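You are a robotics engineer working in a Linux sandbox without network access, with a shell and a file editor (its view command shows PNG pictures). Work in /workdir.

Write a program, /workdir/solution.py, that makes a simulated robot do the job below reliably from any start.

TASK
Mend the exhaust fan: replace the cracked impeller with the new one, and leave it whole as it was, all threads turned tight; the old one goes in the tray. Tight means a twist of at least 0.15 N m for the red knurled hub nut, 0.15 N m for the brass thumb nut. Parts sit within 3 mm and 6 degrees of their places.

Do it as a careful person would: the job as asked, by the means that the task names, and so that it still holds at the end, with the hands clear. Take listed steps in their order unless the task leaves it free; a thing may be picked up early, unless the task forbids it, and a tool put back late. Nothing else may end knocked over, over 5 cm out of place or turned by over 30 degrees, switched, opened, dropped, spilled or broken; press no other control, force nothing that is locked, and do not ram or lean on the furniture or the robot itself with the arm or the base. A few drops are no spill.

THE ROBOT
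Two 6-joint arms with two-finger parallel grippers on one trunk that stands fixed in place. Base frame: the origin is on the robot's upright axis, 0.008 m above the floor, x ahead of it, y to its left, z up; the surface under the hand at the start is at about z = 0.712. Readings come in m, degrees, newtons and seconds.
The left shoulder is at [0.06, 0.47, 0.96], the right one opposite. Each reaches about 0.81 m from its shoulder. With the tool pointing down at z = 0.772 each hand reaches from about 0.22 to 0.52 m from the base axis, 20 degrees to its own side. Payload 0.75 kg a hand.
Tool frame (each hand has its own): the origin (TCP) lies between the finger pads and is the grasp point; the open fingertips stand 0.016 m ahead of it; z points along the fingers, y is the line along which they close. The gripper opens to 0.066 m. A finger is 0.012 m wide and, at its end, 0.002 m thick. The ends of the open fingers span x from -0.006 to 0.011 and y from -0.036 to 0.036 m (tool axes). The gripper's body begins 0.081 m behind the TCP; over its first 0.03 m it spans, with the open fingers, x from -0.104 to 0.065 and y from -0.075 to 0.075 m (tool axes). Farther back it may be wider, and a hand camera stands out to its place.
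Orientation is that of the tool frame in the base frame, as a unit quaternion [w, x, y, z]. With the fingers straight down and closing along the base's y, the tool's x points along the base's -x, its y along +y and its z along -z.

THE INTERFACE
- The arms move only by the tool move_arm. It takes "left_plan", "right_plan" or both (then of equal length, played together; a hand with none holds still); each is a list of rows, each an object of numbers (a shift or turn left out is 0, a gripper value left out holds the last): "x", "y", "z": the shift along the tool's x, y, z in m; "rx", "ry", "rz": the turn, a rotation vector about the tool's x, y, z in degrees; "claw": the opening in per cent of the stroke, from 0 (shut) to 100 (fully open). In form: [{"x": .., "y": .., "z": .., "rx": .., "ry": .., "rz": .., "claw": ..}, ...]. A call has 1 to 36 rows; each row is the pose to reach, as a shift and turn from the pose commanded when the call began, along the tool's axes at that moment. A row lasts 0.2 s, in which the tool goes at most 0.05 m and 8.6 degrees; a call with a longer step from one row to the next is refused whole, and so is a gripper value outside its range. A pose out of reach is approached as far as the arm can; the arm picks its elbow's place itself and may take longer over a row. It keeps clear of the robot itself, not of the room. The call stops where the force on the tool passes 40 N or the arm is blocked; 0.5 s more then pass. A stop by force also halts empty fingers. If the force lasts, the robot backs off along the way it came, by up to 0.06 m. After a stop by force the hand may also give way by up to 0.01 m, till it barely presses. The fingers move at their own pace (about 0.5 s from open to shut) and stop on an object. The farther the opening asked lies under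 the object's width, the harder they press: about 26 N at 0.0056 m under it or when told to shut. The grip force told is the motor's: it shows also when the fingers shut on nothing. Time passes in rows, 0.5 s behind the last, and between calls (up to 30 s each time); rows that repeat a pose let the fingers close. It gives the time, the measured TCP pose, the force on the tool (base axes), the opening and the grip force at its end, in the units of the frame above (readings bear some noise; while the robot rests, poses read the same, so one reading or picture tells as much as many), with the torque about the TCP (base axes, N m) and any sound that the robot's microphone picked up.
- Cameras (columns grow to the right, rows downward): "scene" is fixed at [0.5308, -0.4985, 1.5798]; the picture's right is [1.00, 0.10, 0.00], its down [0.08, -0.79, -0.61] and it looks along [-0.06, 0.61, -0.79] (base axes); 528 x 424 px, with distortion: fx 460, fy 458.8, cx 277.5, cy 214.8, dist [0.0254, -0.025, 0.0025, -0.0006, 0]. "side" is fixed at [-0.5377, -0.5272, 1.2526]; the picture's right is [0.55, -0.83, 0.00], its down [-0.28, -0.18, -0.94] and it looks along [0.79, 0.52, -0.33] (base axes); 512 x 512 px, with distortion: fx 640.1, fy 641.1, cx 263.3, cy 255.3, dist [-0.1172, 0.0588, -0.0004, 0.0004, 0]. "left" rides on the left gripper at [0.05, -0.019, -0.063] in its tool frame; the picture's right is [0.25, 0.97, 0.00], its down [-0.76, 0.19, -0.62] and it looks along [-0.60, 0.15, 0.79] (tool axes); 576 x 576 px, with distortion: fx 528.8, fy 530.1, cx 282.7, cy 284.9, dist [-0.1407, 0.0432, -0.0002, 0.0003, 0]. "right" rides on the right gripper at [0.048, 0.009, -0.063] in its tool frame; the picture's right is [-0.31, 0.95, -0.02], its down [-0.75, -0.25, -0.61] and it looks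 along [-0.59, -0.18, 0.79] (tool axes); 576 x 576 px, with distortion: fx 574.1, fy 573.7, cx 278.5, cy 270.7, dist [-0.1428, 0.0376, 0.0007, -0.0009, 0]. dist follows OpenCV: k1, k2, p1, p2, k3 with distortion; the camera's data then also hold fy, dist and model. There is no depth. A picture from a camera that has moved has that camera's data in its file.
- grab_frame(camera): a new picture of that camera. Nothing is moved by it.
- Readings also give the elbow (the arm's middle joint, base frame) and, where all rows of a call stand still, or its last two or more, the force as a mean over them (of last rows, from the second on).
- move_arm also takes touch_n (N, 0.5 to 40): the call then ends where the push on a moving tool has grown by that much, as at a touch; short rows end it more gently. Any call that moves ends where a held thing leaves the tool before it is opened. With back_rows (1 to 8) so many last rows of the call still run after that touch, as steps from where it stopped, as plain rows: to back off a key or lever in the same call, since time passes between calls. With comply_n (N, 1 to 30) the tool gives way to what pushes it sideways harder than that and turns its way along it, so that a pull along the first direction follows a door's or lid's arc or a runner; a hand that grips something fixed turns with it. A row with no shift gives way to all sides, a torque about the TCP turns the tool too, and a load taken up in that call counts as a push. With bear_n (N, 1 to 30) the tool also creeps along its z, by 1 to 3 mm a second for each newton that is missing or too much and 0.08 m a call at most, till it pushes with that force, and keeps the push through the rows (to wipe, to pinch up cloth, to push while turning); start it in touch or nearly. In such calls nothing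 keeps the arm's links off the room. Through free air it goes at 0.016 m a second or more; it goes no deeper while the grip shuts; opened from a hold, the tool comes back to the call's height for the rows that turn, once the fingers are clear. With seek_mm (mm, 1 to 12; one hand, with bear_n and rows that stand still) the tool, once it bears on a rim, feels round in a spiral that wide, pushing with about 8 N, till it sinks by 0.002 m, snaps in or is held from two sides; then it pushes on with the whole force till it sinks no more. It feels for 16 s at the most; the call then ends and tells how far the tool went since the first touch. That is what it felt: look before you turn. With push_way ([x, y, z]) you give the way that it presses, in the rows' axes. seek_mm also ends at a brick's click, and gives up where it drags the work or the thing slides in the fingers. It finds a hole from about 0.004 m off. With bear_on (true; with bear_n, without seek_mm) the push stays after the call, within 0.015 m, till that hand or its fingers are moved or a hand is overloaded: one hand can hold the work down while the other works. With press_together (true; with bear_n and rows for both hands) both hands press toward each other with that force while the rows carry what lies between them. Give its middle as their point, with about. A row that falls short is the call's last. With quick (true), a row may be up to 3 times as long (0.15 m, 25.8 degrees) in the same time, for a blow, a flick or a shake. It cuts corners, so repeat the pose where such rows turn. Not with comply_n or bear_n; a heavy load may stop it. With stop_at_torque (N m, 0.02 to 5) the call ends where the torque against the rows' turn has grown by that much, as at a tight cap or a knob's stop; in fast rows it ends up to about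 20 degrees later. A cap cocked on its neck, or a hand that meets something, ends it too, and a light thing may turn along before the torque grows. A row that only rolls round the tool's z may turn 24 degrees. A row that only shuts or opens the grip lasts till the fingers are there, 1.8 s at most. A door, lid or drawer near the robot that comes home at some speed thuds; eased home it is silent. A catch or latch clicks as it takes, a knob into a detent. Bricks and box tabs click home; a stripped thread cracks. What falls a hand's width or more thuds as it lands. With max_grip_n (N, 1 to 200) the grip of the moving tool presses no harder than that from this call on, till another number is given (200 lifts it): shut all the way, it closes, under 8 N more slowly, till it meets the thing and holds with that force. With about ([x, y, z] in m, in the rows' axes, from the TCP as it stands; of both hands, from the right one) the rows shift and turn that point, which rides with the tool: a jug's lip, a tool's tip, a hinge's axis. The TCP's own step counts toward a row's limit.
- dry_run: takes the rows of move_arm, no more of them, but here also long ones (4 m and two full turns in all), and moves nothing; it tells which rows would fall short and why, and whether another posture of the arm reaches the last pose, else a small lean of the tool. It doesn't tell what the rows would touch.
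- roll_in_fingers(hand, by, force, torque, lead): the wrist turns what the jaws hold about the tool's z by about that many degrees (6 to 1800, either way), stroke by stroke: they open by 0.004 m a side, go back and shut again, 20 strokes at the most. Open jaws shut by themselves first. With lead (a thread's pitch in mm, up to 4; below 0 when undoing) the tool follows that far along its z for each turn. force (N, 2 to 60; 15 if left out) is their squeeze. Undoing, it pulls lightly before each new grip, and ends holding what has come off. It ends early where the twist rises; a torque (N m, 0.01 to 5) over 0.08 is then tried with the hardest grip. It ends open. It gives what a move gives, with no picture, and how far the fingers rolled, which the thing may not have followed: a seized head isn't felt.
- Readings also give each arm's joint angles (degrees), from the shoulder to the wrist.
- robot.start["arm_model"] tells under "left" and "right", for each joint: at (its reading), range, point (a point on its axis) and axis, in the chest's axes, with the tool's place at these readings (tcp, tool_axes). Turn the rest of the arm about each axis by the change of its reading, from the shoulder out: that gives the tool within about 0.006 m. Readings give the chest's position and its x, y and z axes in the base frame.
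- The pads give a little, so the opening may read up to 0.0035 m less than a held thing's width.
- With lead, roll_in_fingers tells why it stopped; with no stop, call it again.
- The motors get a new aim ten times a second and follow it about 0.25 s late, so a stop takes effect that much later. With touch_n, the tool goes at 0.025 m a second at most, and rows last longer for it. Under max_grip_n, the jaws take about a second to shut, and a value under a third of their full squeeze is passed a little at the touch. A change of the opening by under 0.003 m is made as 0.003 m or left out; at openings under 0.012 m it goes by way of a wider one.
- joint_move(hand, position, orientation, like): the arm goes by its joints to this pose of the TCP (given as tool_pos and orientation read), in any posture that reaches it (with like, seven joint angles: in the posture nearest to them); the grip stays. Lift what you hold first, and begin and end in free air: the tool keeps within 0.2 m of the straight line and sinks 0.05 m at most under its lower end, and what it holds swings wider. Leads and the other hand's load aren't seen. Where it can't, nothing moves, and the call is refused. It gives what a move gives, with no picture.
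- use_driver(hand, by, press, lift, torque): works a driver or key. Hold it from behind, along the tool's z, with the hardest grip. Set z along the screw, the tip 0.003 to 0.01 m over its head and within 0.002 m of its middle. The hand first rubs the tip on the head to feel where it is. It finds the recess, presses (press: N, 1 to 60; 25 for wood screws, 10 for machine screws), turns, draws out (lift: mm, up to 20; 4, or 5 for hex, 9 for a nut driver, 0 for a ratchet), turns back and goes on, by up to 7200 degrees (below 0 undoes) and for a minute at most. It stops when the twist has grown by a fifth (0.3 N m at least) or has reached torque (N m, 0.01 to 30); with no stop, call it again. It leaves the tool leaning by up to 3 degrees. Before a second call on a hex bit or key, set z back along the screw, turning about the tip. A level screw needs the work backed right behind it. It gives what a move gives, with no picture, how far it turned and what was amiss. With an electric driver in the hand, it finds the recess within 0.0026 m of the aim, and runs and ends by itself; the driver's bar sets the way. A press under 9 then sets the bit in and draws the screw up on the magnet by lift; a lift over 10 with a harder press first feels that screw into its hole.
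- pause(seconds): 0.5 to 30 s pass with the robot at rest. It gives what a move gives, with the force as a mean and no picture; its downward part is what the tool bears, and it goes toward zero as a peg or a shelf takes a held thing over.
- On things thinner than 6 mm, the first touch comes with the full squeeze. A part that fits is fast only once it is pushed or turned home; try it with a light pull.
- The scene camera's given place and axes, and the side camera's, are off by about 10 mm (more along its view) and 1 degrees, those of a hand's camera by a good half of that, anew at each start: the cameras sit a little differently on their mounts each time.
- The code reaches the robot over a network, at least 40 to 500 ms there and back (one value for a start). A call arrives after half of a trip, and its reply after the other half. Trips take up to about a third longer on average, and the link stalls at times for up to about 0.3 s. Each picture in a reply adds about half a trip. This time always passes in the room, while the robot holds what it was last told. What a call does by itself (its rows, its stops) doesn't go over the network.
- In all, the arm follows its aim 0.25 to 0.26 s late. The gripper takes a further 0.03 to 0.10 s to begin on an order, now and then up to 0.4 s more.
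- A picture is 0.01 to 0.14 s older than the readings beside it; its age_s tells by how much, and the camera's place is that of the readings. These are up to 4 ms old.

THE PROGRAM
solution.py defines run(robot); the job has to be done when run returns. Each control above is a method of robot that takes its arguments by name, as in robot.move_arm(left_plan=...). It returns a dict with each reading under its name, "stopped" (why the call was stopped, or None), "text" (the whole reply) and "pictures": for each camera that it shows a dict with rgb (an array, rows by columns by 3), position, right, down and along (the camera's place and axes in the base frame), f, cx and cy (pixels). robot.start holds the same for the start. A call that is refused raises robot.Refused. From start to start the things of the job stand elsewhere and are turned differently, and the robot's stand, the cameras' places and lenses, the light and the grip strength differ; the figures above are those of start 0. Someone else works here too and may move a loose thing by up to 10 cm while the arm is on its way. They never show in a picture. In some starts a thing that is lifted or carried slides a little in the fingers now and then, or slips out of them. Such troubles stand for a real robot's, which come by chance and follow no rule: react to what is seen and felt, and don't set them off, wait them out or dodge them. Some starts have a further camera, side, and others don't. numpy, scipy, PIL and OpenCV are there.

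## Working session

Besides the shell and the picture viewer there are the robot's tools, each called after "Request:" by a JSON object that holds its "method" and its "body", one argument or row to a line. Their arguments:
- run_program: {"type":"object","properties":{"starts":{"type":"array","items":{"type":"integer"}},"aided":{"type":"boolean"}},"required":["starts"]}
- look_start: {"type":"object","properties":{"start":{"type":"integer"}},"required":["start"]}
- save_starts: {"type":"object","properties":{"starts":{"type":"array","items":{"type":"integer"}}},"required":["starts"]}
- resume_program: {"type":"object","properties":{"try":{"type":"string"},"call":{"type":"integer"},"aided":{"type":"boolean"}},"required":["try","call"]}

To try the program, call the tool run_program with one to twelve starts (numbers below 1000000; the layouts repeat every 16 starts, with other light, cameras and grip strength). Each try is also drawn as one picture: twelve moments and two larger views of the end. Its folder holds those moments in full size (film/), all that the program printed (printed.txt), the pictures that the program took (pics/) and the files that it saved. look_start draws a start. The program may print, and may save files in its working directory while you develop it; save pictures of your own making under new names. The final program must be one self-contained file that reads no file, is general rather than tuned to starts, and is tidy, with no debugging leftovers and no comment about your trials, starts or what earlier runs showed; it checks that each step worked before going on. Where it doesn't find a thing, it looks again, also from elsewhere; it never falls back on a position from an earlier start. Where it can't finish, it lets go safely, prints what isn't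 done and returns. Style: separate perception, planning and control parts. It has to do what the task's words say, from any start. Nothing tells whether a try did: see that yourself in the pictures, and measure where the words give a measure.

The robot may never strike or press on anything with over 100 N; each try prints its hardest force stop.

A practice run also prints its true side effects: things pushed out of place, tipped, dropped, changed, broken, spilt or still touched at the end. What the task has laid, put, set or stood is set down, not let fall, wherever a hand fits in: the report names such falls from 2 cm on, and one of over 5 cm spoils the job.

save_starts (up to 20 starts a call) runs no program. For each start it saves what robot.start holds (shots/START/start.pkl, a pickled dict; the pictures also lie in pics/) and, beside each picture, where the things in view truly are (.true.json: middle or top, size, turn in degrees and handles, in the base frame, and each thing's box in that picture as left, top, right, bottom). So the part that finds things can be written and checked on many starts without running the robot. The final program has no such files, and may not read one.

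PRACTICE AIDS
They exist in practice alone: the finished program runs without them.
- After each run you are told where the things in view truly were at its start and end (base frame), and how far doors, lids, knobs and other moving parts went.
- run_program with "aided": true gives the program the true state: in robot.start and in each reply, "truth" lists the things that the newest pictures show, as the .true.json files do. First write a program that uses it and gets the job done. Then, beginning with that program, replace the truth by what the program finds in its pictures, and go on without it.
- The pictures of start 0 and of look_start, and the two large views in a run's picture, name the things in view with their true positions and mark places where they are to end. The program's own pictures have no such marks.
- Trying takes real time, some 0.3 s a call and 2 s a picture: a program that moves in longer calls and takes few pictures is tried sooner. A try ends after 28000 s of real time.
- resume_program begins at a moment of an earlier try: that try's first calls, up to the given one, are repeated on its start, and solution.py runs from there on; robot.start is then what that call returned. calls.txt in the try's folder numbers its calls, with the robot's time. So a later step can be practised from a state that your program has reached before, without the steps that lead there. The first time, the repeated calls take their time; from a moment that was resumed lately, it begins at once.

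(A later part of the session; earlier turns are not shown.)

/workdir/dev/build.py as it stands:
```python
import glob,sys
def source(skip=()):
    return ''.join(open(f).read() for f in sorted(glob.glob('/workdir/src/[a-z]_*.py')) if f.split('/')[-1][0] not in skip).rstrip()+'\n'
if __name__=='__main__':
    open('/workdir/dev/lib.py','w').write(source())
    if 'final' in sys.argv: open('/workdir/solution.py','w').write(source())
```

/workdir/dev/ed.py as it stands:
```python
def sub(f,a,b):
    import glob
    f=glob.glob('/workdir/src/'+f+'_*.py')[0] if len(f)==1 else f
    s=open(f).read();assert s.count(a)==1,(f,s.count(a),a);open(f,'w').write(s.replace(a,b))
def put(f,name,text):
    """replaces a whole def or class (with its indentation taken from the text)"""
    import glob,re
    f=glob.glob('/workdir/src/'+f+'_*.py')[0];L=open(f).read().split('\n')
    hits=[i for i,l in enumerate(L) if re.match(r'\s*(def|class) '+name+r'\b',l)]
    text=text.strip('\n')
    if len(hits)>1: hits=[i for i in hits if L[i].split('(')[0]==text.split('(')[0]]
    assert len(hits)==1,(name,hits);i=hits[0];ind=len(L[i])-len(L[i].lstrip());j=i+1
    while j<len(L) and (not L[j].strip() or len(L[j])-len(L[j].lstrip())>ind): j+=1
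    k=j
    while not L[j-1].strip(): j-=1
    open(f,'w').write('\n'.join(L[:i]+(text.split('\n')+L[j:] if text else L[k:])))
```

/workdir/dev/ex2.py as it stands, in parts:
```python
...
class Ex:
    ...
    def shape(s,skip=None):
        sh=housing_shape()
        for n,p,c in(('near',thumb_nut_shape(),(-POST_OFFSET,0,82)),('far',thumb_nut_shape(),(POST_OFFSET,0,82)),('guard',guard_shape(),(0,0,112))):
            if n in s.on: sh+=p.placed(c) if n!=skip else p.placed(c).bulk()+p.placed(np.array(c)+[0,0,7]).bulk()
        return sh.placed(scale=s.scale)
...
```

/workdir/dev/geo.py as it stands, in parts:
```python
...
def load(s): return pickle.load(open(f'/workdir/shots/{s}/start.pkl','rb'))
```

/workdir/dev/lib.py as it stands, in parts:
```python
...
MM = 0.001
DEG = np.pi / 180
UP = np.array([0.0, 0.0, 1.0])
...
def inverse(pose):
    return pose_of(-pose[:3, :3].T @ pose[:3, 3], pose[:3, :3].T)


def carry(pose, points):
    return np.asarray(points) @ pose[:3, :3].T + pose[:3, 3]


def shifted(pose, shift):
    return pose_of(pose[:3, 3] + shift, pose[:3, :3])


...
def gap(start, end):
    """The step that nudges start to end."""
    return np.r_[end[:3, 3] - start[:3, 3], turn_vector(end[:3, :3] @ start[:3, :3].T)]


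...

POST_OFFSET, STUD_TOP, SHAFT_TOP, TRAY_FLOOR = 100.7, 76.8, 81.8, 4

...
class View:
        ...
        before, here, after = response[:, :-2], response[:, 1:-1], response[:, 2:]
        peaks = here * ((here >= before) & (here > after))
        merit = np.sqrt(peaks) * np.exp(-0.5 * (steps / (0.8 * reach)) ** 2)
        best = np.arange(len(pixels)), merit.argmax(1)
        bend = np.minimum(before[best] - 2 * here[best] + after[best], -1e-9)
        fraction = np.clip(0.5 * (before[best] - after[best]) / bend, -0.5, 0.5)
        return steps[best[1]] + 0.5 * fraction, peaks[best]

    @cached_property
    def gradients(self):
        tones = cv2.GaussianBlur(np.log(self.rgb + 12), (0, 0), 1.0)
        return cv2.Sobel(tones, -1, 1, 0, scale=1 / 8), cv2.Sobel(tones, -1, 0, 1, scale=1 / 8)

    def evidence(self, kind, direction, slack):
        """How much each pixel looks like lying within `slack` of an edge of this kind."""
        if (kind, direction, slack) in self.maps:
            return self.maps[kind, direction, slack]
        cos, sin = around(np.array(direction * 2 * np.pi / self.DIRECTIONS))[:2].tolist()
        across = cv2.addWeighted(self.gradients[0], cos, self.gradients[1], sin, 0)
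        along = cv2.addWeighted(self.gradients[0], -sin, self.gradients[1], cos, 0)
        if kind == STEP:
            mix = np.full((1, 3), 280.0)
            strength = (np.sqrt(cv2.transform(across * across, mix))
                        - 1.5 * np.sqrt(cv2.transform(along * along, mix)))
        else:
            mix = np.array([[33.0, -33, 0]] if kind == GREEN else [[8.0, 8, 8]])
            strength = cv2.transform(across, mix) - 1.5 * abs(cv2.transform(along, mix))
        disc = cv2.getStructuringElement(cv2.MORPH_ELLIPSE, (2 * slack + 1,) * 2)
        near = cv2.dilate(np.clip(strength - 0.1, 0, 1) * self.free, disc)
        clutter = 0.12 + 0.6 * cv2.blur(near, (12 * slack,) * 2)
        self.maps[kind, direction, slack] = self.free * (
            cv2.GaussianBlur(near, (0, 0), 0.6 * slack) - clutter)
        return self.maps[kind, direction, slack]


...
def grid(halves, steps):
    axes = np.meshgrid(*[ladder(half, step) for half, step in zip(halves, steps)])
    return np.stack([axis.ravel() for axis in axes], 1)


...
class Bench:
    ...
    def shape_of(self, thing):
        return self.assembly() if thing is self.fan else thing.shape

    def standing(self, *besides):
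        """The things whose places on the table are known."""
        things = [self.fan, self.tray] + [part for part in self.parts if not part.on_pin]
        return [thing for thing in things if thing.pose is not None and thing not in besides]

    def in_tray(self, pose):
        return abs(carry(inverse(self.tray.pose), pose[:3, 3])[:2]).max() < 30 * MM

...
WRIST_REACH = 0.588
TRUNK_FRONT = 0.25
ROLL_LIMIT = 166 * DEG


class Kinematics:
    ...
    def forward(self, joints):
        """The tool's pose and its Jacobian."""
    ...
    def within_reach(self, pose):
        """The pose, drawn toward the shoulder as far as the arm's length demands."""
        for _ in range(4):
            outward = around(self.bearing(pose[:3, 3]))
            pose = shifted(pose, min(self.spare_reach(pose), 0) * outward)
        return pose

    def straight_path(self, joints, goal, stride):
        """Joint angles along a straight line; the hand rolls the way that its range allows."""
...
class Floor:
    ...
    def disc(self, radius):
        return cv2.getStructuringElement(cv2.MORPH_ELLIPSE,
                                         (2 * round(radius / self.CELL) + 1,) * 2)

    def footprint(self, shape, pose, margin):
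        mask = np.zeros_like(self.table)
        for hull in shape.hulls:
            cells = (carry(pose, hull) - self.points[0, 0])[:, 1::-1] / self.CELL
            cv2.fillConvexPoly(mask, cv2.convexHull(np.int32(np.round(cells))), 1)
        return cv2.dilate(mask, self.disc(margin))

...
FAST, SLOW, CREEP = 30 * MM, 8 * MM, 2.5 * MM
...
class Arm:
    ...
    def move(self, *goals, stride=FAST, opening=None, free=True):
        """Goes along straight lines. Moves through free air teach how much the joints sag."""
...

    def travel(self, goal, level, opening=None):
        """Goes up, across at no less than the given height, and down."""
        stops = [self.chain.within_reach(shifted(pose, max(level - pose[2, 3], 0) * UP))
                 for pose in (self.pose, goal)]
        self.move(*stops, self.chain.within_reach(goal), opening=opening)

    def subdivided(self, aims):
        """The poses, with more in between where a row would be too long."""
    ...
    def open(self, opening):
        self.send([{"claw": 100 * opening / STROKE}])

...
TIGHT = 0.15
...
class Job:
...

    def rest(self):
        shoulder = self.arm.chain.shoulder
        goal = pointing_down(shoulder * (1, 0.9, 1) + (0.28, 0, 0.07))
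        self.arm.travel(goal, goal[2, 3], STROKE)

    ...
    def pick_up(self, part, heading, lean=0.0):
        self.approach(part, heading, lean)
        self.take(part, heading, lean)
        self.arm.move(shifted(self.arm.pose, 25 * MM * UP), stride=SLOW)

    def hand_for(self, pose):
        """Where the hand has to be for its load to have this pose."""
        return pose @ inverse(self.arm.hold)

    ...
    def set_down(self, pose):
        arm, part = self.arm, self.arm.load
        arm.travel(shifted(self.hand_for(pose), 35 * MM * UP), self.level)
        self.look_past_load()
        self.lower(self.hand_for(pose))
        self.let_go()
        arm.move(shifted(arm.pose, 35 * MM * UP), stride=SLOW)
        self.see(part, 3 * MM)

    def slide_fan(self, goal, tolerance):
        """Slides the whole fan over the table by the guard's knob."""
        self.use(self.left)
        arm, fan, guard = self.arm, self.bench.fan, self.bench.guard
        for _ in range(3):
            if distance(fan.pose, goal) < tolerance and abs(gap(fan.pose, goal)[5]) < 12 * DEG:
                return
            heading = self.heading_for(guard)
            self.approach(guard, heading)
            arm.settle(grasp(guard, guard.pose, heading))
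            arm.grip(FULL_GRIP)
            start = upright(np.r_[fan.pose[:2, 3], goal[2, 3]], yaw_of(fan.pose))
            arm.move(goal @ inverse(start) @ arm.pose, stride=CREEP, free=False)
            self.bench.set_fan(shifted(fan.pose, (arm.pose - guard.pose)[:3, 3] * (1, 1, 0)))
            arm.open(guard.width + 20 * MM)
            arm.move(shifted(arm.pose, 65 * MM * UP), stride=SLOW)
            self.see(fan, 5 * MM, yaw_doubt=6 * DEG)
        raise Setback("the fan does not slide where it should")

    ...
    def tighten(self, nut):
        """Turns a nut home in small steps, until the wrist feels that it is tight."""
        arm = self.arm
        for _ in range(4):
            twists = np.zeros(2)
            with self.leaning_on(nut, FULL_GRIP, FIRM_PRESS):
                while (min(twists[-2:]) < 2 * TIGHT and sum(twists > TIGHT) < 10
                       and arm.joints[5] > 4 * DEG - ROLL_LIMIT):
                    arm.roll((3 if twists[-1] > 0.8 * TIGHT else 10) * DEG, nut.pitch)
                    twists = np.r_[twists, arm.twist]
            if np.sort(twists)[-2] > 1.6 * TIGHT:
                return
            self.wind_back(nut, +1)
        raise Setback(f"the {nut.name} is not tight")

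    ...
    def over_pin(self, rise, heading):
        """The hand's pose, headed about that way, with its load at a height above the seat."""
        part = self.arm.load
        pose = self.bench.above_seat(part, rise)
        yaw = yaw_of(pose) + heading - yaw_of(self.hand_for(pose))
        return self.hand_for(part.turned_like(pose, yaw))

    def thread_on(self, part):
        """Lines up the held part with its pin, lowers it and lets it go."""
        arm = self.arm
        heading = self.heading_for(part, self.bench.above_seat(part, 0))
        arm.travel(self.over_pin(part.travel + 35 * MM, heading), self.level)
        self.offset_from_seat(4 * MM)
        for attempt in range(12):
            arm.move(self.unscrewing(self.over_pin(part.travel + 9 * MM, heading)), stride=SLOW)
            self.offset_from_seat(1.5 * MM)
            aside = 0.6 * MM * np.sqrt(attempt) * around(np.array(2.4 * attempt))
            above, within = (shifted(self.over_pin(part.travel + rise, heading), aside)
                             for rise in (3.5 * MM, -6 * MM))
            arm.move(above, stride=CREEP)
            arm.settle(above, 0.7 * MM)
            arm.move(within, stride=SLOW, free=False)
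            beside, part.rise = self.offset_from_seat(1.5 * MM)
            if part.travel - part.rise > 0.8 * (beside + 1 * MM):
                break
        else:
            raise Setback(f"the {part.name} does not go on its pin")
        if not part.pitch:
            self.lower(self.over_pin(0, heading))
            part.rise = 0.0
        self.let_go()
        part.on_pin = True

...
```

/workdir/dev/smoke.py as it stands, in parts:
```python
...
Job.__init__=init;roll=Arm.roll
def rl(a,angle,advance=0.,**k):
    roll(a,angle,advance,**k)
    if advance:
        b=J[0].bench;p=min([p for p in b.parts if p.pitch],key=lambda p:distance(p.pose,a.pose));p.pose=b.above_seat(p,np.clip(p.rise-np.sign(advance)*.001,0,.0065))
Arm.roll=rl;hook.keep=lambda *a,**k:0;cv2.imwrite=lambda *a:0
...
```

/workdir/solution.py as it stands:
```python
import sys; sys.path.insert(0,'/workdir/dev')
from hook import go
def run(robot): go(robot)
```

View /workdir/runs/021_start12/film.png

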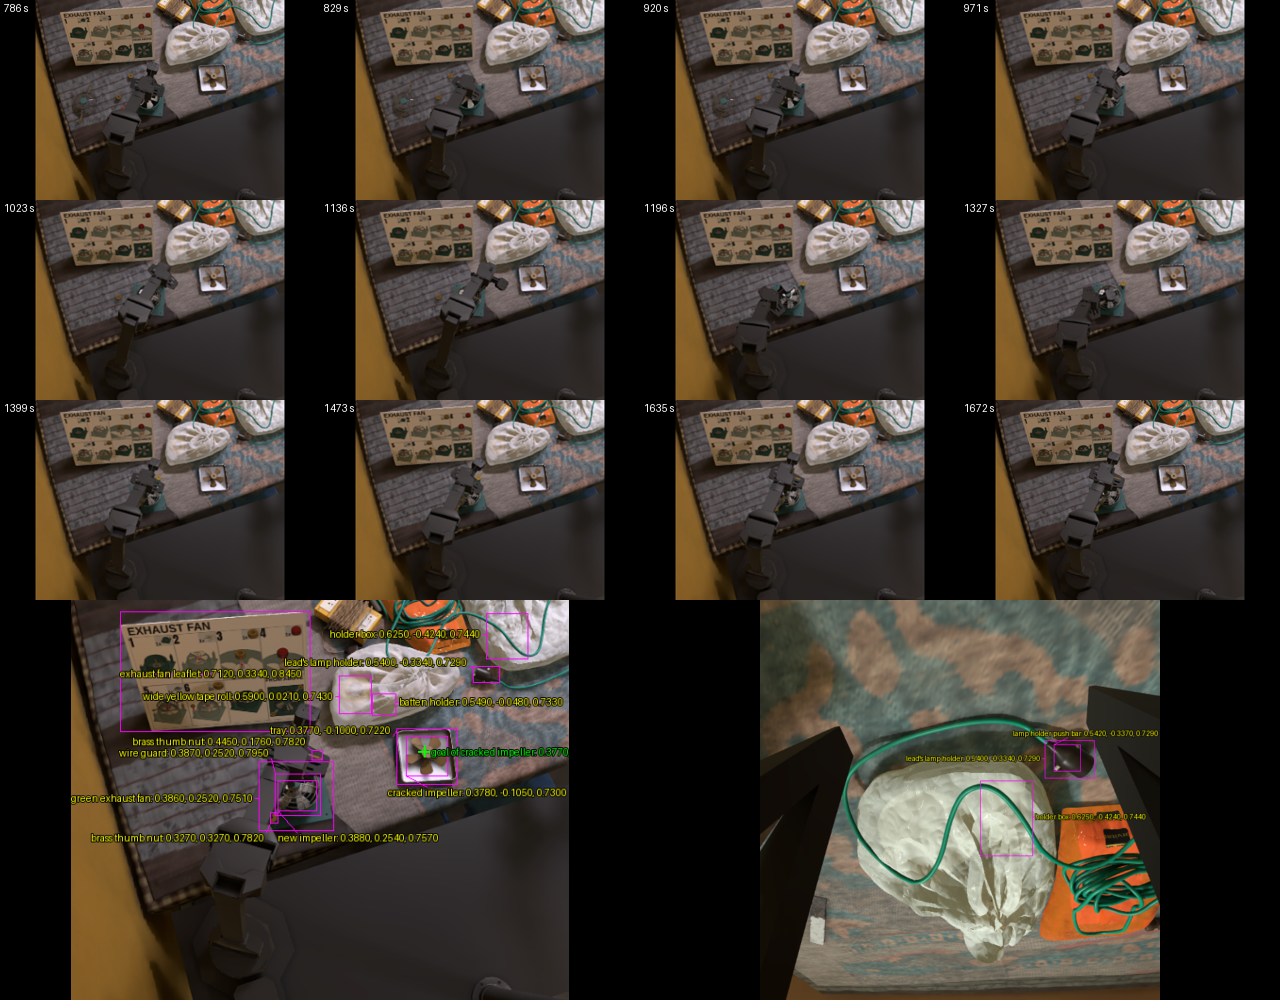

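```bash
cd /workdir && python - <<'E'
import sys;sys.path.insert(0,'dev')
from ed import *
sub('b','''POST_OFFSET, STUD_TOP''','''def hand_points():
    """Points on the gripper's body and its camera, in the tool frame."""
    body = grid((85, 75, 20), (21.25, 25, 20)) + (-20, 0, -101)
    camera = grid((15, 45, 0), (15, 15, 1)) + (55, 0, -50)
    wrist = grid((40, 40, 60), (20, 20, 30)) + (0, 0, -180)
    return np.r_[body, camera, wrist] * MM


POST_OFFSET, STUD_TOP''')
put('d','roomy','''
    @cached_property
    def low(self):
        """Where nothing tall and unknown stands; the robot's own side of the table is open."""
        table = cv2.morphologyEx(self.table, cv2.MORPH_CLOSE, self.disc(35 * MM))
        in_front = (table.cumsum(0) == 0) & table.any(0)
        return table | in_front & (self.points[..., 0] < 0.36)

    def roomy(self):
        """Where the hand keeps clear of all that may be tall."""
        return cv2.erode(self.low, self.disc(0.1)) > 0

    def relief(self, taken, margin):
        """The heights to keep above, with a margin round each (shape, pose) taken."""
        heights = np.float32(self.points[..., 2] + CLUTTER * (1 - self.low))
        hulls = [carry(pose, hull) for shape, pose in taken for hull in shape.hulls]
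        for hull in sorted(hulls, key=lambda hull: hull[:, 2].max()):
            cv2.fillConvexPoly(heights, cv2.convexHull(self.cells(hull)), hull[:, 2].max())
        return cv2.dilate(heights, self.disc(margin))

    def headroom(self, relief, points):
        columns, rows = np.clip(self.cells(points), 0, np.array(relief.shape[::-1]) - 1).T
        return (points[:, 2] - relief[rows, columns]).min()
''')
put('d','footprint','''
    def cells(self, points):
        return np.int32(np.round((points - self.points[0, 0])[:, 1::-1] / self.CELL))

    def footprint(self, shape, pose, margin):
        mask = np.zeros_like(self.table)
        for hull in shape.hulls:
            cv2.fillConvexPoly(mask, cv2.convexHull(self.cells(carry(pose, hull))), 1)
        return cv2.dilate(mask, self.disc(margin))
''')
sub('d','TRUNK_FRONT = 0.25\n','TRUNK_FRONT = 0.25\nCLUTTER = 0.14\n')
sub('c','''    def in_tray(self, pose):''','''    def obstacles(self, *besides):
        return [(self.shape_of(thing), thing.pose) for thing in self.standing(*besides)]

    def in_tray(self, pose):''')
sub('f','''    def rest(self):''','''    def bring(self, goal):
        """Takes the load to a pose of the hand, no higher than what it passes demands."""
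        arm, floor = self.arm, self.floor
        relief = floor.relief(self.bench.obstacles(arm.load), 22 * MM)
        points = np.r_[hand_points(), carry(arm.hold, np.concatenate(arm.load.shape.hulls))]
        way = [arm.chain.forward(joints)[0]
               for joints in [arm.joints] + arm.chain.straight_path(arm.joints, goal, 15 * MM)]
        level = max(hand[2, 3] - floor.headroom(relief, carry(hand, points)) for hand in way)
        arm.travel(goal, min(level + 16 * MM, self.level))

    def rest(self):''')
sub('f','arm.travel(shifted(self.hand_for(pose), 35 * MM * UP), self.level)','self.bring(shifted(self.hand_for(pose), 12 * MM * UP))')
sub('f','arm.travel(self.over_pin(part.travel + 35 * MM, heading), self.level)','self.bring(self.over_pin(part.travel + 20 * MM, heading))')
sub('f','''        self.arm.move(shifted(self.arm.pose, 25 * MM * UP), stride=SLOW)
''','''        self.arm.move(shifted(self.arm.pose, 14 * MM * UP), stride=SLOW)
''')
sub('f','while (min(twists[-2:]) < 2 * TIGHT and','while (np.sort(twists)[-2] < 1.85 * TIGHT and')
sub('f','''            arm.move(goal @ inverse(start) @ arm.pose, stride=CREEP, free=False)''','''            arm.move(shifted(goal @ inverse(start) @ arm.pose, 1.5 * MM * UP), stride=CREEP,
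                     free=False)''')
sub('f','abs(gap(fan.pose, goal)[5]) < 12 * DEG','abs(gap(fan.pose, goal)[5]) < 20 * DEG')
put('e','travel','''
    def travel(self, goal, level, opening=None):
        """Goes up, across at no less than the given height, and down."""
        up, across = (self.chain.within_reach(shifted(pose, max(level - pose[2, 3], 0) * UP))
                      for pose in (self.pose, goal))
        self.move(up, up, across, across, self.chain.within_reach(goal), opening=opening)
''')
E
python dev/build.py && cd dev && sed -i 's/^def rl(a,angle,advance=0.,\*\*k):/def rl(a,angle,pitch=0.):/; s/    roll(a,angle,advance,\*\*k)/    roll(a,angle,pitch);advance=pitch*angle\/2\/np.pi/; s/p.rise-np.sign(advance)\*.001/p.rise-advance/; s/abs(rows\[-1\].get(.rz.,0)-3)<.01/2<rows[-1].get("rz",0)<11/' smoke.py && for n in 0 8; do timeout 280 python smoke.py $n; grep -E "STEP|Setback|FAIL|FINI|rror|lib.py" /tmp/smoke/out.txt | tail -8; done; python - <<'E'
import pickle
s=pickle.load(open('/workdir/runs/015_start0/start.pkl','rb'));print(s['arm_model']['left']['range'],s['arm_model']['right']['range'])
E
```

```text
=== STEP 445 fit the hub nut (6s)
=== STEP 501 fit the guard (6s)
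Setback: the guard does not sit home.
=== STEP 535 fit the far thumb nut (6s)
=== STEP 616 fit the near thumb nut (7s)
=== STEP 696 slide the fan back (8s)
=== STEP 709 take the hands away (8s)
FINISHED
=== STEP 436 fit the hub nut (5s)
=== STEP 492 fit the guard (6s)
Setback: the guard does not sit home.
=== STEP 525 fit the far thumb nut (6s)
=== STEP 606 fit the near thumb nut (7s)
=== STEP 687 slide the fan back (7s)
=== STEP 688 take the hands away (7s)
FINISHED
[[-175.0, 175.0], [-104.0, 70.0], [0.0, 0.0], [2.0, 178.0], [-175.0, 175.0], [-105.0, 126.0], [-175.0, 175.0]] [[-175.0, 175.0], [-104.0, 70.0], [0.0, 0.0], [2.0, 178.0], [-175.0, 175.0], [-105.0, 126.0], [-175.0, 175.0]]
```

Request:
{"method": "run_program", "body": {
  "starts": [0,1,3,4,5,6,7,9,10,13,14,15],
  "aided": true
}}

```text
start 0: the program ran to its end; ended at 1807 s after 910 calls; force stops 0; side effects: fan spinner is still touched; picture: runs/022_start0/film.png
truly, at the start (base frame, m): new impeller middle [0.441, 0.078, 0.727], turned 40.0 degrees; brass collar middle [0.526, 0.205, 0.778], turned -118.0 degrees; wire guard middle [0.526, 0.205, 0.798], turned -73.0 degrees; red knurled hub nut middle [0.526, 0.205, 0.793], turned -118.0 degrees; brass thumb nut middle [0.497, 0.299, 0.785], turned -118.0 degrees; brass thumb nut middle [0.556, 0.11, 0.785], turned -118.0 degrees; cracked impeller middle [0.525, 0.202, 0.759], turned -118.0 degrees; fan scrap top [0.387, -0.118, 0.716], turned -81.0 degrees; green exhaust fan middle [0.526, 0.205, 0.753], turned -118.0 degrees; tray middle [0.387, -0.118, 0.722], turned -81.0 degrees; batten holder middle [0.579, -0.122, 0.733], turned -103.0 degrees; see-through carrier bag middle [0.59, -0.179, 0.77]
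truly, at the end (base frame, m): new impeller middle [0.496, 0.227, 0.759], turned 27.0 degrees; brass collar middle [0.493, 0.225, 0.778], turned -116.0 degrees; wire guard middle [0.512, 0.517, 0.737], turned 31.0 degrees; red knurled hub nut middle [0.496, 0.225, 0.803], turned -8.0 degrees; brass thumb nut middle [0.486, 0.374, 0.721], turned 96.0 degrees; brass thumb nut middle [0.54, 0.351, 0.721], turned -127.0 degrees; cracked impeller middle [0.386, -0.122, 0.731], turned -117.0 degrees; fan scrap top [0.387, -0.118, 0.716], turned -81.0 degrees; green exhaust fan middle [0.493, 0.225, 0.753], turned -118.0 degrees; wide yellow tape roll middle [0.636, -0.066, 0.742], turned -103.0 degrees; lead's lamp holder middle [0.511, -0.362, 0.729], turned 114.0 degrees; lamp holder push bar middle [0.511, -0.365, 0.729], slid to -0.003 (shut -0.003, open 0.003); holder box middle [0.555, -0.504, 0.746], turned -103.0 degrees; batten holder middle [0.579, -0.122, 0.733], turned -103.0 degrees; tray middle [0.387, -0.118, 0.722], turned -81.0 degrees; exhaust fan leaflet middle [0.887, 0.164, 0.845], turned -115.0 degrees
truly, parts that move: lamp holder push bar slides from -3 (shut) to 3 (open) mm: -3 at the start, -3 to -3 on the way, -3 at the end

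start 1: the program ran to its end; ended at 1482 s after 929 calls; force stops 0; side effects: none; picture: runs/022_start1/film.png
truly, at the start (base frame, m): new impeller middle [0.438, 0.075, 0.736], turned 19.0 degrees; brass collar middle [0.44, 0.273, 0.787], turned -83.0 degrees; wire guard middle [0.44, 0.273, 0.807], turned -38.0 degrees; red knurled hub nut middle [0.44, 0.273, 0.802], turned -83.0 degrees; brass thumb nut middle [0.362, 0.334, 0.794], turned -83.0 degrees; brass thumb nut middle [0.517, 0.212, 0.794], turned -83.0 degrees; cracked impeller middle [0.44, 0.27, 0.768], turned -83.0 degrees; fan scrap top [0.447, -0.086, 0.726], turned -102.0 degrees; green exhaust fan middle [0.44, 0.273, 0.762], turned -83.0 degrees; tray middle [0.447, -0.086, 0.732], turned -102.0 degrees; exhaust fan leaflet middle [0.744, 0.418, 0.854], turned -81.0 degrees; batten holder middle [0.61, -0.028, 0.744], turned -84.0 degrees; see-through carrier bag middle [0.638, -0.079, 0.78]; batten holder middle [0.615, -0.097, 0.744], turned -84.0 degrees; wide yellow tape roll middle [0.646, 0.044, 0.752], turned -84.0 degrees
truly, at the end (base frame, m): new impeller middle [0.428, 0.277, 0.768], turned 61.0 degrees; brass collar middle [0.426, 0.274, 0.787], turned -97.0 degrees; wire guard middle [0.426, 0.273, 0.807], turned -36.0 degrees; red knurled hub nut middle [0.426, 0.274, 0.802], turned 86.0 degrees; brass thumb nut middle [0.347, 0.333, 0.794], turned -142.0 degrees; brass thumb nut middle [0.506, 0.216, 0.794], turned -119.0 degrees; cracked impeller middle [0.446, -0.087, 0.74], turned -133.0 degrees; fan scrap top [0.447, -0.086, 0.726], turned -102.0 degrees; green exhaust fan middle [0.426, 0.274, 0.762], turned -81.0 degrees; lead's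 lamp holder middle [0.641, -0.298, 0.739], turned 121.0 degrees; lamp holder push bar middle [0.642, -0.301, 0.738], slid to -0.003 (shut -0.003, open 0.003)
truly, parts that move: lamp holder push bar slides from -3 (shut) to 3 (open) mm: -3 at the start, -3 to -3 on the way, -3 at the end

start 3: the program ran to its end; ended at 1496 s after 713 calls; force stops 1, the hardest at 45 N; side effects: none; picture: runs/022_start3/film.png
truly, at the start (base frame, m): new impeller middle [0.344, 0.008, 0.732], turned -30.0 degrees; brass collar middle [0.454, 0.201, 0.782], turned -100.0 degrees; wire guard middle [0.454, 0.201, 0.801], turned -55.0 degrees; red knurled hub nut middle [0.454, 0.201, 0.796], turned -100.0 degrees; brass thumb nut middle [0.398, 0.28, 0.788], turned -100.0 degrees; brass thumb nut middle [0.51, 0.122, 0.788], turned -100.0 degrees; cracked impeller middle [0.454, 0.198, 0.763], turned -100.0 degrees; fan scrap top [0.34, -0.151, 0.721], turned -89.0 degrees; tray middle [0.34, -0.151, 0.727], turned -89.0 degrees; green exhaust fan middle [0.454, 0.201, 0.757], turned -100.0 degrees; batten holder middle [0.533, -0.163, 0.738], turned -101.0 degrees; see-through carrier bag middle [0.545, -0.22, 0.775]; wide yellow tape roll middle [0.589, -0.104, 0.746], turned -101.0 degrees; batten holder middle [0.518, -0.23, 0.738], turned -101.0 degrees; ceiling rose middle [0.609, -0.223, 0.772], turned -101.0 degrees; screw box middle [0.513, -0.302, 0.734], turned -95.0 degrees
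truly, at the end (base frame, m): new impeller middle [0.443, 0.212, 0.763], turned 24.0 degrees; brass collar middle [0.44, 0.211, 0.782], turned -2.0 degrees; wire guard middle [0.47, 0.512, 0.741], turned 29.0 degrees; red knurled hub nut middle [0.714, 0.065, 0.732], turned -38.0 degrees; brass thumb nut middle [0.449, 0.34, 0.726], turned 5.0 degrees; brass thumb nut middle [0.515, 0.331, 0.726], turned 140.0 degrees; cracked impeller middle [0.337, -0.151, 0.736], turned -130.0 degrees; fan scrap top [0.34, -0.151, 0.721], turned -89.0 degrees; green exhaust fan middle [0.44, 0.211, 0.757], turned -56.0 degrees; lead's lamp holder middle [0.486, -0.443, 0.734], turned 125.0 degrees; lamp holder push bar middle [0.487, -0.446, 0.734], slid to -0.003 (shut -0.003, open 0.003); holder box middle [0.522, -0.545, 0.751], turned -99.0 degrees; screw box middle [0.513, -0.302, 0.734], turned -95.0 degrees; fan plate box middle [0.519, -0.67, 0.774], turned -52.0 degrees; batten holder middle [0.518, -0.23, 0.738], turned -101.0 degrees; see-through carrier bag middle [0.545, -0.22, 0.775]
truly, parts that move: lamp holder push bar slides from -3 (shut) to 3 (open) mm: -3 at the start, -3 to -3 on the way, -3 at the end

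start 4: the program ran to its end; ended at 1428 s after 812 calls; force stops 0; side effects: fan collar is still touched; fan spinner is still touched; picture: runs/022_start4/film.png
truly, at the start (base frame, m): new impeller middle [0.418, 0.062, 0.727], turned -139.0 degrees; brass collar middle [0.486, 0.243, 0.778], turned -108.0 degrees; wire guard middle [0.486, 0.243, 0.797], turned -63.0 degrees; red knurled hub nut middle [0.486, 0.243, 0.793], turned -108.0 degrees; brass thumb nut middle [0.441, 0.33, 0.785], turned -108.0 degrees; brass thumb nut middle [0.53, 0.155, 0.785], turned -108.0 degrees; cracked impeller middle [0.485, 0.24, 0.759], turned -108.0 degrees; fan scrap top [0.405, -0.164, 0.717], turned -96.0 degrees; tray middle [0.405, -0.164, 0.723], turned -96.0 degrees; green exhaust fan middle [0.486, 0.243, 0.753], turned -108.0 degrees; batten holder middle [0.583, -0.117, 0.735], turned -98.0 degrees; see-through carrier bag middle [0.599, -0.173, 0.771]; wide yellow tape roll middle [0.637, -0.056, 0.743], turned -98.0 degrees; batten holder middle [0.571, -0.185, 0.735], turned -98.0 degrees; ceiling rose middle [0.662, -0.173, 0.766], turned -98.0 degrees; screw box middle [0.569, -0.256, 0.73], turned -93.0 degrees
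truly, at the end (base frame, m): new impeller middle [0.478, 0.242, 0.759], turned -134.0 degrees; brass collar middle [0.48, 0.244, 0.778], turned -25.0 degrees; wire guard middle [0.495, 0.553, 0.737], turned 30.0 degrees; red knurled hub nut middle [0.482, 0.246, 0.805], turned -51.0 degrees; brass thumb nut middle [0.467, 0.394, 0.721], turned -34.0 degrees; brass thumb nut middle [0.531, 0.372, 0.721], turned 178.0 degrees; cracked impeller middle [0.405, -0.164, 0.732], turned -126.0 degrees; fan scrap top [0.405, -0.164, 0.717], turned -96.0 degrees; green exhaust fan middle [0.48, 0.244, 0.753], turned -76.0 degrees; wide yellow tape roll middle [0.637, -0.056, 0.743], turned -98.0 degrees; lead's lamp holder middle [0.569, -0.395, 0.73], turned 111.0 degrees; lamp holder push bar middle [0.569, -0.398, 0.729], slid to -0.003 (shut -0.003, open 0.003); holder box middle [0.588, -0.5, 0.747], turned -98.0 degrees; batten holder middle [0.583, -0.117, 0.735], turned -98.0 degrees; exhaust fan leaflet middle [0.871, 0.179, 0.845], turned -90.0 degrees; screw box middle [0.569, -0.256, 0.73], turned -93.0 degrees
truly, parts that move: lamp holder push bar slides from -3 (shut) to 3 (open) mm: -3 at the start, -3 to -3 on the way, -3 at the end

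start 5: the program ran to its end; ended at 1636 s after 930 calls; force stops 0; side effects: none; picture: runs/022_start5/film.png
truly, at the start (base frame, m): new impeller middle [0.439, -0.144, 0.726], turned -39.0 degrees; wire guard middle [0.482, 0.26, 0.794], turned -49.0 degrees; red knurled hub nut middle [0.482, 0.26, 0.79], turned -94.0 degrees; brass thumb nut middle [0.419, 0.333, 0.782], turned -94.0 degrees; brass thumb nut middle [0.544, 0.186, 0.782], turned -94.0 degrees; cracked impeller middle [0.481, 0.256, 0.756], turned -94.0 degrees; fan scrap top [0.442, 0.047, 0.715], turned -74.0 degrees; green exhaust fan middle [0.482, 0.26, 0.751], turned -94.0 degrees; tray middle [0.442, 0.047, 0.721], turned -74.0 degrees; exhaust fan leaflet middle [0.764, 0.415, 0.844], turned -85.0 degrees
truly, at the end (base frame, m): new impeller middle [0.47, 0.266, 0.756], turned -14.0 degrees; brass collar middle [0.466, 0.266, 0.776], turned -91.0 degrees; wire guard middle [0.468, 0.266, 0.794], turned -42.0 degrees; red knurled hub nut middle [0.467, 0.266, 0.79], turned -58.0 degrees; brass thumb nut middle [0.396, 0.331, 0.782], turned -3.0 degrees; brass thumb nut middle [0.538, 0.201, 0.782], turned -25.0 degrees; cracked impeller middle [0.441, 0.046, 0.73], turned -103.0 degrees; fan scrap top [0.442, 0.047, 0.715], turned -74.0 degrees; green exhaust fan middle [0.467, 0.266, 0.751], turned -87.0 degrees; lead's lamp holder middle [0.617, -0.354, 0.728], turned 143.0 degrees; lamp holder push bar middle [0.619, -0.356, 0.728], slid to -0.003 (shut -0.003, open 0.003); holder box middle [0.673, -0.461, 0.745], turned -90.0 degrees
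truly, parts that move: lamp holder push bar slides from -3 (shut) to 3 (open) mm: -3 at the start, -3 to -3 on the way, -3 at the end

start 6: the program ran to its end; ended at 1491 s after 765 calls; force stops 0; side effects: none; picture: runs/022_start6/film.png
truly, at the start (base frame, m): new impeller middle [0.318, -0.097, 0.74], turned -44.0 degrees; wire guard middle [0.36, 0.306, 0.809], turned -42.0 degrees; red knurled hub nut middle [0.36, 0.306, 0.805], turned -87.0 degrees; brass thumb nut middle [0.287, 0.372, 0.797], turned -87.0 degrees; brass thumb nut middle [0.432, 0.24, 0.797], turned -87.0 degrees; cracked impeller middle [0.36, 0.303, 0.771], turned -87.0 degrees; fan scrap top [0.327, 0.106, 0.729], turned -78.0 degrees; green exhaust fan middle [0.36, 0.306, 0.765], turned -87.0 degrees; tray middle [0.327, 0.106, 0.734], turned -78.0 degrees; see-through carrier bag middle [0.539, -0.063, 0.783]; batten holder middle [0.513, -0.011, 0.747], turned -88.0 degrees; exhaust fan leaflet middle [0.651, 0.478, 0.858], turned -82.0 degrees; batten holder middle [0.514, -0.08, 0.747], turned -88.0 degrees; wide yellow tape roll middle [0.554, 0.059, 0.758], turned -88.0 degrees; screw box middle [0.525, -0.151, 0.743], turned -83.0 degrees; ceiling rose middle [0.601, -0.052, 0.779], turned -88.0 degrees
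truly, at the end (base frame, m): new impeller middle [0.354, 0.311, 0.771], turned -9.0 degrees; brass collar middle [0.35, 0.312, 0.79], turned -93.0 degrees; wire guard middle [0.352, 0.305, 0.809], turned -32.0 degrees; red knurled hub nut middle [0.351, 0.312, 0.805], turned 10.0 degrees; brass thumb nut middle [0.493, 0.357, 0.733], turned 10.0 degrees; brass thumb nut middle [0.497, 0.29, 0.733], turned -161.0 degrees; cracked impeller middle [0.324, 0.105, 0.743], turned -108.0 degrees; fan scrap top [0.327, 0.106, 0.729], turned -78.0 degrees; green exhaust fan middle [0.351, 0.312, 0.765], turned -85.0 degrees; tray middle [0.327, 0.106, 0.734], turned -78.0 degrees; lead's lamp holder middle [0.519, -0.296, 0.742], turned 152.0 degrees; lamp holder push bar middle [0.521, -0.298, 0.742], slid to -0.003 (shut -0.003, open 0.003); holder box middle [0.588, -0.387, 0.759], turned -88.0 degrees; fan plate box middle [0.616, -0.508, 0.781], turned -38.0 degrees; white cable coil middle [0.614, -0.512, 0.746], turned -88.0 degrees; wide yellow tape roll middle [0.554, 0.059, 0.758], turned -88.0 degrees
truly, parts that move: lamp holder push bar slides from -3 (shut) to 3 (open) mm: -3 at the start, -3 to -3 on the way, -3 at the end

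start 7: the program ran to its end; ended at 96 s after 47 calls; force stops 0; side effects: none; picture: runs/022_start7/film.png
truly, at the start (base frame, m): new impeller middle [0.298, -0.027, 0.724], turned 65.0 degrees; wire guard middle [0.36, 0.172, 0.792], turned -38.0 degrees; red knurled hub nut middle [0.36, 0.172, 0.787], turned -83.0 degrees; brass thumb nut middle [0.285, 0.23, 0.779], turned -83.0 degrees; brass thumb nut middle [0.434, 0.114, 0.779], turned -83.0 degrees; cracked impeller middle [0.36, 0.169, 0.754], turned -83.0 degrees; fan scrap top [0.234, -0.183, 0.715], turned -117.0 degrees; green exhaust fan middle [0.36, 0.172, 0.749], turned -83.0 degrees; tray middle [0.234, -0.183, 0.721], turned -117.0 degrees; see-through carrier bag middle [0.459, -0.215, 0.769]; wide yellow tape roll middle [0.494, -0.097, 0.739], turned -97.0 degrees; batten holder middle [0.442, -0.159, 0.731], turned -97.0 degrees; batten holder middle [0.432, -0.227, 0.731], turned -97.0 degrees; ceiling rose middle [0.522, -0.213, 0.765], turned -97.0 degrees; ceiling rose middle [0.548, -0.146, 0.727], turned -97.0 degrees; junction box middle [0.529, -0.217, 0.73], turned -117.0 degrees
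truly, at the end (base frame, m): new impeller middle [0.298, -0.027, 0.724], turned 65.0 degrees; wire guard middle [0.36, 0.172, 0.792], turned -38.0 degrees; red knurled hub nut middle [0.36, 0.172, 0.787], turned -83.0 degrees; brass thumb nut middle [0.285, 0.23, 0.779], turned -83.0 degrees; brass thumb nut middle [0.434, 0.114, 0.779], turned -83.0 degrees; cracked impeller middle [0.36, 0.169, 0.754], turned -83.0 degrees; fan scrap top [0.234, -0.183, 0.715], turned -117.0 degrees; green exhaust fan middle [0.36, 0.172, 0.749], turned -83.0 degrees; lead's lamp holder middle [0.421, -0.425, 0.727], turned 112.0 degrees; lamp holder push bar middle [0.422, -0.428, 0.727], slid to -0.003 (shut -0.003, open 0.003); holder box middle [0.456, -0.543, 0.742], turned -97.0 degrees; screw box middle [0.431, -0.299, 0.727], turned -92.0 degrees; wide yellow tape roll middle [0.494, -0.097, 0.739], turned -97.0 degrees; green lead middle [0.594, -0.415, 0.766]; drill bit box middle [0.561, -0.399, 0.734], turned -97.0 degrees; exhaust fan leaflet middle [0.731, 0.151, 0.843], turned -92.0 degrees
truly, parts that move: lamp holder push bar slides from -3 (shut) to 3 (open) mm: -3 at the start, -3 to -3 on the way, -3 at the end

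start 9: the program ran to its end; ended at 1508 s after 878 calls; force stops 0; side effects: none; picture: runs/022_start9/film.png
truly, at the start (base frame, m): new impeller middle [0.308, -0.063, 0.736], turned -103.0 degrees; brass collar middle [0.386, 0.152, 0.786], turned -102.0 degrees; wire guard middle [0.386, 0.152, 0.804], turned -57.0 degrees; red knurled hub nut middle [0.386, 0.152, 0.8], turned -102.0 degrees; brass thumb nut middle [0.334, 0.232, 0.792], turned -102.0 degrees; brass thumb nut middle [0.438, 0.072, 0.792], turned -102.0 degrees; cracked impeller middle [0.386, 0.149, 0.767], turned -102.0 degrees; fan scrap top [0.253, -0.239, 0.726], turned -118.0 degrees; see-through carrier bag middle [0.451, -0.263, 0.778]; wide yellow tape roll middle [0.497, -0.152, 0.754], turned -103.0 degrees; batten holder middle [0.44, -0.206, 0.743], turned -103.0 degrees; green exhaust fan middle [0.386, 0.152, 0.761], turned -102.0 degrees; tray middle [0.253, -0.239, 0.731], turned -118.0 degrees; batten holder middle [0.423, -0.273, 0.743], turned -103.0 degrees; ceiling rose middle [0.514, -0.269, 0.778], turned -103.0 degrees; ceiling rose middle [0.546, -0.205, 0.738], turned -103.0 degrees
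truly, at the end (base frame, m): new impeller middle [0.382, 0.152, 0.767], turned -102.0 degrees; brass collar middle [0.382, 0.155, 0.786], turned -114.0 degrees; wire guard middle [0.383, 0.155, 0.804], turned -57.0 degrees; red knurled hub nut middle [0.382, 0.156, 0.8], turned -95.0 degrees; brass thumb nut middle [0.33, 0.235, 0.792], turned 90.0 degrees; brass thumb nut middle [0.434, 0.076, 0.792], turned 98.0 degrees; cracked impeller middle [0.254, -0.239, 0.74], turned -115.0 degrees; fan scrap top [0.253, -0.239, 0.726], turned -118.0 degrees; lead's lamp holder middle [0.376, -0.465, 0.739], turned 131.0 degrees; lamp holder push bar middle [0.377, -0.468, 0.739], slid to -0.003 (shut -0.003, open 0.003); screw box middle [0.415, -0.344, 0.739], turned -97.0 degrees; holder box middle [0.414, -0.589, 0.754], turned -103.0 degrees; see-through carrier bag middle [0.451, -0.263, 0.778]; green lead middle [0.561, -0.478, 0.776]; batten holder middle [0.423, -0.273, 0.743], turned -103.0 degrees; drill bit box middle [0.533, -0.458, 0.746], turned -103.0 degrees
truly, parts that move: lamp holder push bar slides from -3 (shut) to 3 (open) mm: -3 at the start, -3 to -3 on the way, -3 at the end

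start 10: the program ran to its end; ended at 86 s after 39 calls; force stops 0; side effects: none; picture: runs/022_start10/film.png
truly, at the start (base frame, m): new impeller middle [0.277, -0.03, 0.745], turned -116.0 degrees; brass collar middle [0.389, 0.168, 0.796], turned -98.0 degrees; wire guard middle [0.389, 0.168, 0.815], turned -53.0 degrees; red knurled hub nut middle [0.389, 0.168, 0.81], turned -98.0 degrees; brass thumb nut middle [0.329, 0.246, 0.802], turned -98.0 degrees; brass thumb nut middle [0.449, 0.089, 0.802], turned -98.0 degrees; cracked impeller middle [0.389, 0.165, 0.776], turned -98.0 degrees; fan scrap top [0.264, -0.193, 0.734], turned -97.0 degrees; tray middle [0.264, -0.193, 0.739], turned -97.0 degrees; green exhaust fan middle [0.389, 0.168, 0.77], turned -98.0 degrees; batten holder middle [0.456, -0.17, 0.75], turned -101.0 degrees; wide yellow tape roll middle [0.512, -0.113, 0.76], turned -102.0 degrees; see-through carrier bag middle [0.469, -0.227, 0.788]; batten holder middle [0.44, -0.238, 0.75], turned -101.0 degrees; ceiling rose middle [0.532, -0.23, 0.786], turned -101.0 degrees; screw box middle [0.434, -0.309, 0.747], turned -96.0 degrees
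truly, at the end (base frame, m): new impeller middle [0.277, -0.03, 0.745], turned -116.0 degrees; brass collar middle [0.389, 0.168, 0.796], turned -98.0 degrees; wire guard middle [0.389, 0.168, 0.815], turned -53.0 degrees; red knurled hub nut middle [0.389, 0.168, 0.81], turned -98.0 degrees; brass thumb nut middle [0.329, 0.246, 0.802], turned -98.0 degrees; brass thumb nut middle [0.449, 0.089, 0.802], turned -98.0 degrees; cracked impeller middle [0.389, 0.165, 0.776], turned -98.0 degrees; fan scrap top [0.264, -0.193, 0.734], turned -97.0 degrees; green exhaust fan middle [0.389, 0.168, 0.77], turned -98.0 degrees; lead's lamp holder middle [0.466, -0.412, 0.747], turned 92.0 degrees; lamp holder push bar middle [0.465, -0.415, 0.746], slid to -0.003 (shut -0.003, open 0.003); holder box middle [0.441, -0.554, 0.761], turned -101.0 degrees; screw box middle [0.434, -0.309, 0.747], turned -96.0 degrees; green lead middle [0.585, -0.43, 0.784]; drill bit box middle [0.556, -0.419, 0.754], turned -101.0 degrees; see-through carrier bag middle [0.469, -0.227, 0.788]
truly, parts that move: lamp holder push bar slides from -3 (shut) to 3 (open) mm: -3 at the start, -3 to -3 on the way, -3 at the end

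start 13: the program ran to its end; ended at 1383 s after 851 calls; force stops 0; side effects: none; picture: runs/022_start13/film.png
truly, at the start (base frame, m): new impeller middle [0.414, 0.111, 0.731], turned -83.0 degrees; brass collar middle [0.457, 0.3, 0.78], turned -73.0 degrees; wire guard middle [0.457, 0.3, 0.798], turned -28.0 degrees; red knurled hub nut middle [0.457, 0.3, 0.794], turned -73.0 degrees; brass thumb nut middle [0.373, 0.344, 0.786], turned -73.0 degrees; brass thumb nut middle [0.54, 0.255, 0.786], turned -73.0 degrees; cracked impeller middle [0.458, 0.297, 0.761], turned -73.0 degrees; fan scrap top [0.441, -0.054, 0.721], turned -85.0 degrees; tray middle [0.441, -0.054, 0.727], turned -85.0 degrees; green exhaust fan middle [0.457, 0.3, 0.755], turned -73.0 degrees; batten holder middle [0.616, -0.011, 0.737], turned -84.0 degrees; see-through carrier bag middle [0.644, -0.062, 0.775]; batten holder middle [0.621, -0.08, 0.737], turned -84.0 degrees
truly, at the end (base frame, m): new impeller middle [0.443, 0.303, 0.761], turned -74.0 degrees; wire guard middle [0.443, 0.306, 0.798], turned -29.0 degrees; red knurled hub nut middle [0.443, 0.306, 0.794], turned 66.0 degrees; brass thumb nut middle [0.359, 0.351, 0.786], turned 25.0 degrees; brass thumb nut middle [0.526, 0.26, 0.786], turned -52.0 degrees; cracked impeller middle [0.441, -0.056, 0.735], turned -114.0 degrees; fan scrap top [0.441, -0.054, 0.721], turned -85.0 degrees; green exhaust fan middle [0.443, 0.306, 0.755], turned -74.0 degrees; exhaust fan leaflet middle [0.715, 0.462, 0.849], turned -86.0 degrees

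start 14: the program ran to its end; ended at 1899 s after 1162 calls; force stops 0; side effects: none; picture: runs/022_start14/film.png
truly, at the start (base frame, m): new impeller middle [0.457, -0.009, 0.734], turned -110.0 degrees; brass collar middle [0.5, 0.154, 0.783], turned -119.0 degrees; wire guard middle [0.5, 0.154, 0.801], turned -74.0 degrees; red knurled hub nut middle [0.5, 0.154, 0.797], turned -119.0 degrees; brass thumb nut middle [0.474, 0.244, 0.789], turned -119.0 degrees; brass thumb nut middle [0.527, 0.063, 0.789], turned -119.0 degrees; cracked impeller middle [0.499, 0.151, 0.764], turned -119.0 degrees; fan scrap top [0.336, -0.172, 0.723], turned -104.0 degrees; tray middle [0.336, -0.172, 0.729], turned -104.0 degrees; green exhaust fan middle [0.5, 0.154, 0.758], turned -119.0 degrees; batten holder middle [0.552, -0.201, 0.742], turned -102.0 degrees; see-through carrier bag middle [0.564, -0.258, 0.778]; wide yellow tape roll middle [0.609, -0.145, 0.749], turned -103.0 degrees; batten holder middle [0.535, -0.268, 0.742], turned -102.0 degrees; ceiling rose middle [0.627, -0.263, 0.772], turned -102.0 degrees; screw box middle [0.528, -0.339, 0.737], turned -97.0 degrees
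truly, at the end (base frame, m): new impeller middle [0.497, 0.155, 0.764], turned -112.0 degrees; brass collar middle [0.497, 0.158, 0.783], turned -102.0 degrees; wire guard middle [0.499, 0.158, 0.801], turned -66.0 degrees; red knurled hub nut middle [0.498, 0.158, 0.797], turned 13.0 degrees; brass thumb nut middle [0.46, 0.244, 0.789], turned -151.0 degrees; brass thumb nut middle [0.535, 0.071, 0.789], turned -135.0 degrees; cracked impeller middle [0.334, -0.175, 0.738], turned -119.0 degrees; fan scrap top [0.336, -0.172, 0.723], turned -104.0 degrees; lead's lamp holder middle [0.476, -0.477, 0.737], turned 108.0 degrees; lamp holder push bar middle [0.477, -0.48, 0.736], slid to -0.003 (shut -0.003, open 0.003); screw box middle [0.528, -0.339, 0.737], turned -97.0 degrees; holder box middle [0.529, -0.584, 0.754], turned -102.0 degrees; batten holder middle [0.535, -0.268, 0.742], turned -102.0 degrees; tray middle [0.336, -0.172, 0.729], turned -104.0 degrees; see-through carrier bag middle [0.564, -0.258, 0.778]; green exhaust fan middle [0.498, 0.158, 0.758], turned -111.0 degrees
truly, parts that move: lamp holder push bar slides from -3 (shut) to 3 (open) mm: -3 at the start, -3 to -3 on the way, -3 at the end

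start 15: the program ran to its end; ended at 1696 s after 974 calls; force stops 0; side effects: none; picture: runs/022_start15/film.png
truly, at the start (base frame, m): new impeller middle [0.278, -0.241, 0.738], turned -153.0 degrees; brass collar middle [0.438, 0.153, 0.789], turned -91.0 degrees; wire guard middle [0.438, 0.153, 0.808], turned -46.0 degrees; red knurled hub nut middle [0.438, 0.153, 0.803], turned -91.0 degrees; brass thumb nut middle [0.37, 0.223, 0.795], turned -91.0 degrees; brass thumb nut middle [0.506, 0.084, 0.795], turned -91.0 degrees; cracked impeller middle [0.438, 0.15, 0.769], turned -91.0 degrees; fan scrap top [0.382, -0.05, 0.728], turned -81.0 degrees; tray middle [0.382, -0.05, 0.733], turned -81.0 degrees; green exhaust fan middle [0.438, 0.153, 0.764], turned -91.0 degrees; wide yellow tape roll middle [0.569, -0.158, 0.754], turned -102.0 degrees; batten holder middle [0.513, -0.216, 0.745], turned -102.0 degrees; see-through carrier bag middle [0.525, -0.272, 0.781]; batten holder middle [0.497, -0.283, 0.745], turned -102.0 degrees; ceiling rose middle [0.589, -0.276, 0.776], turned -102.0 degrees; ceiling rose middle [0.619, -0.211, 0.739], turned -101.0 degrees
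truly, at the end (base frame, m): new impeller middle [0.429, 0.153, 0.769], turned -160.0 degrees; brass collar middle [0.432, 0.154, 0.789], turned -114.0 degrees; wire guard middle [0.433, 0.153, 0.808], turned -45.0 degrees; red knurled hub nut middle [0.432, 0.154, 0.803], turned -111.0 degrees; brass thumb nut middle [0.363, 0.222, 0.795], turned -136.0 degrees; brass thumb nut middle [0.501, 0.085, 0.795], turned -115.0 degrees; cracked impeller middle [0.382, -0.052, 0.742], turned -107.0 degrees; fan scrap top [0.382, -0.05, 0.728], turned -81.0 degrees; lead's lamp holder middle [0.46, -0.453, 0.741], turned 140.0 degrees; lamp holder push bar middle [0.462, -0.456, 0.74], slid to -0.003 (shut -0.003, open 0.003); screw box middle [0.491, -0.354, 0.741], turned -97.0 degrees; holder box middle [0.496, -0.599, 0.759], turned -102.0 degrees; batten holder middle [0.497, -0.283, 0.745], turned -102.0 degrees; see-through carrier bag middle [0.525, -0.272, 0.781]; ceiling rose middle [0.589, -0.276, 0.776], turned -102.0 degrees; drill bit box middle [0.612, -0.465, 0.748], turned -102.0 degrees
truly, parts that move: lamp holder push bar slides from -3 (shut) to 3 (open) mm: -3 at the start, -3 to -3 on the way, -3 at the end
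```

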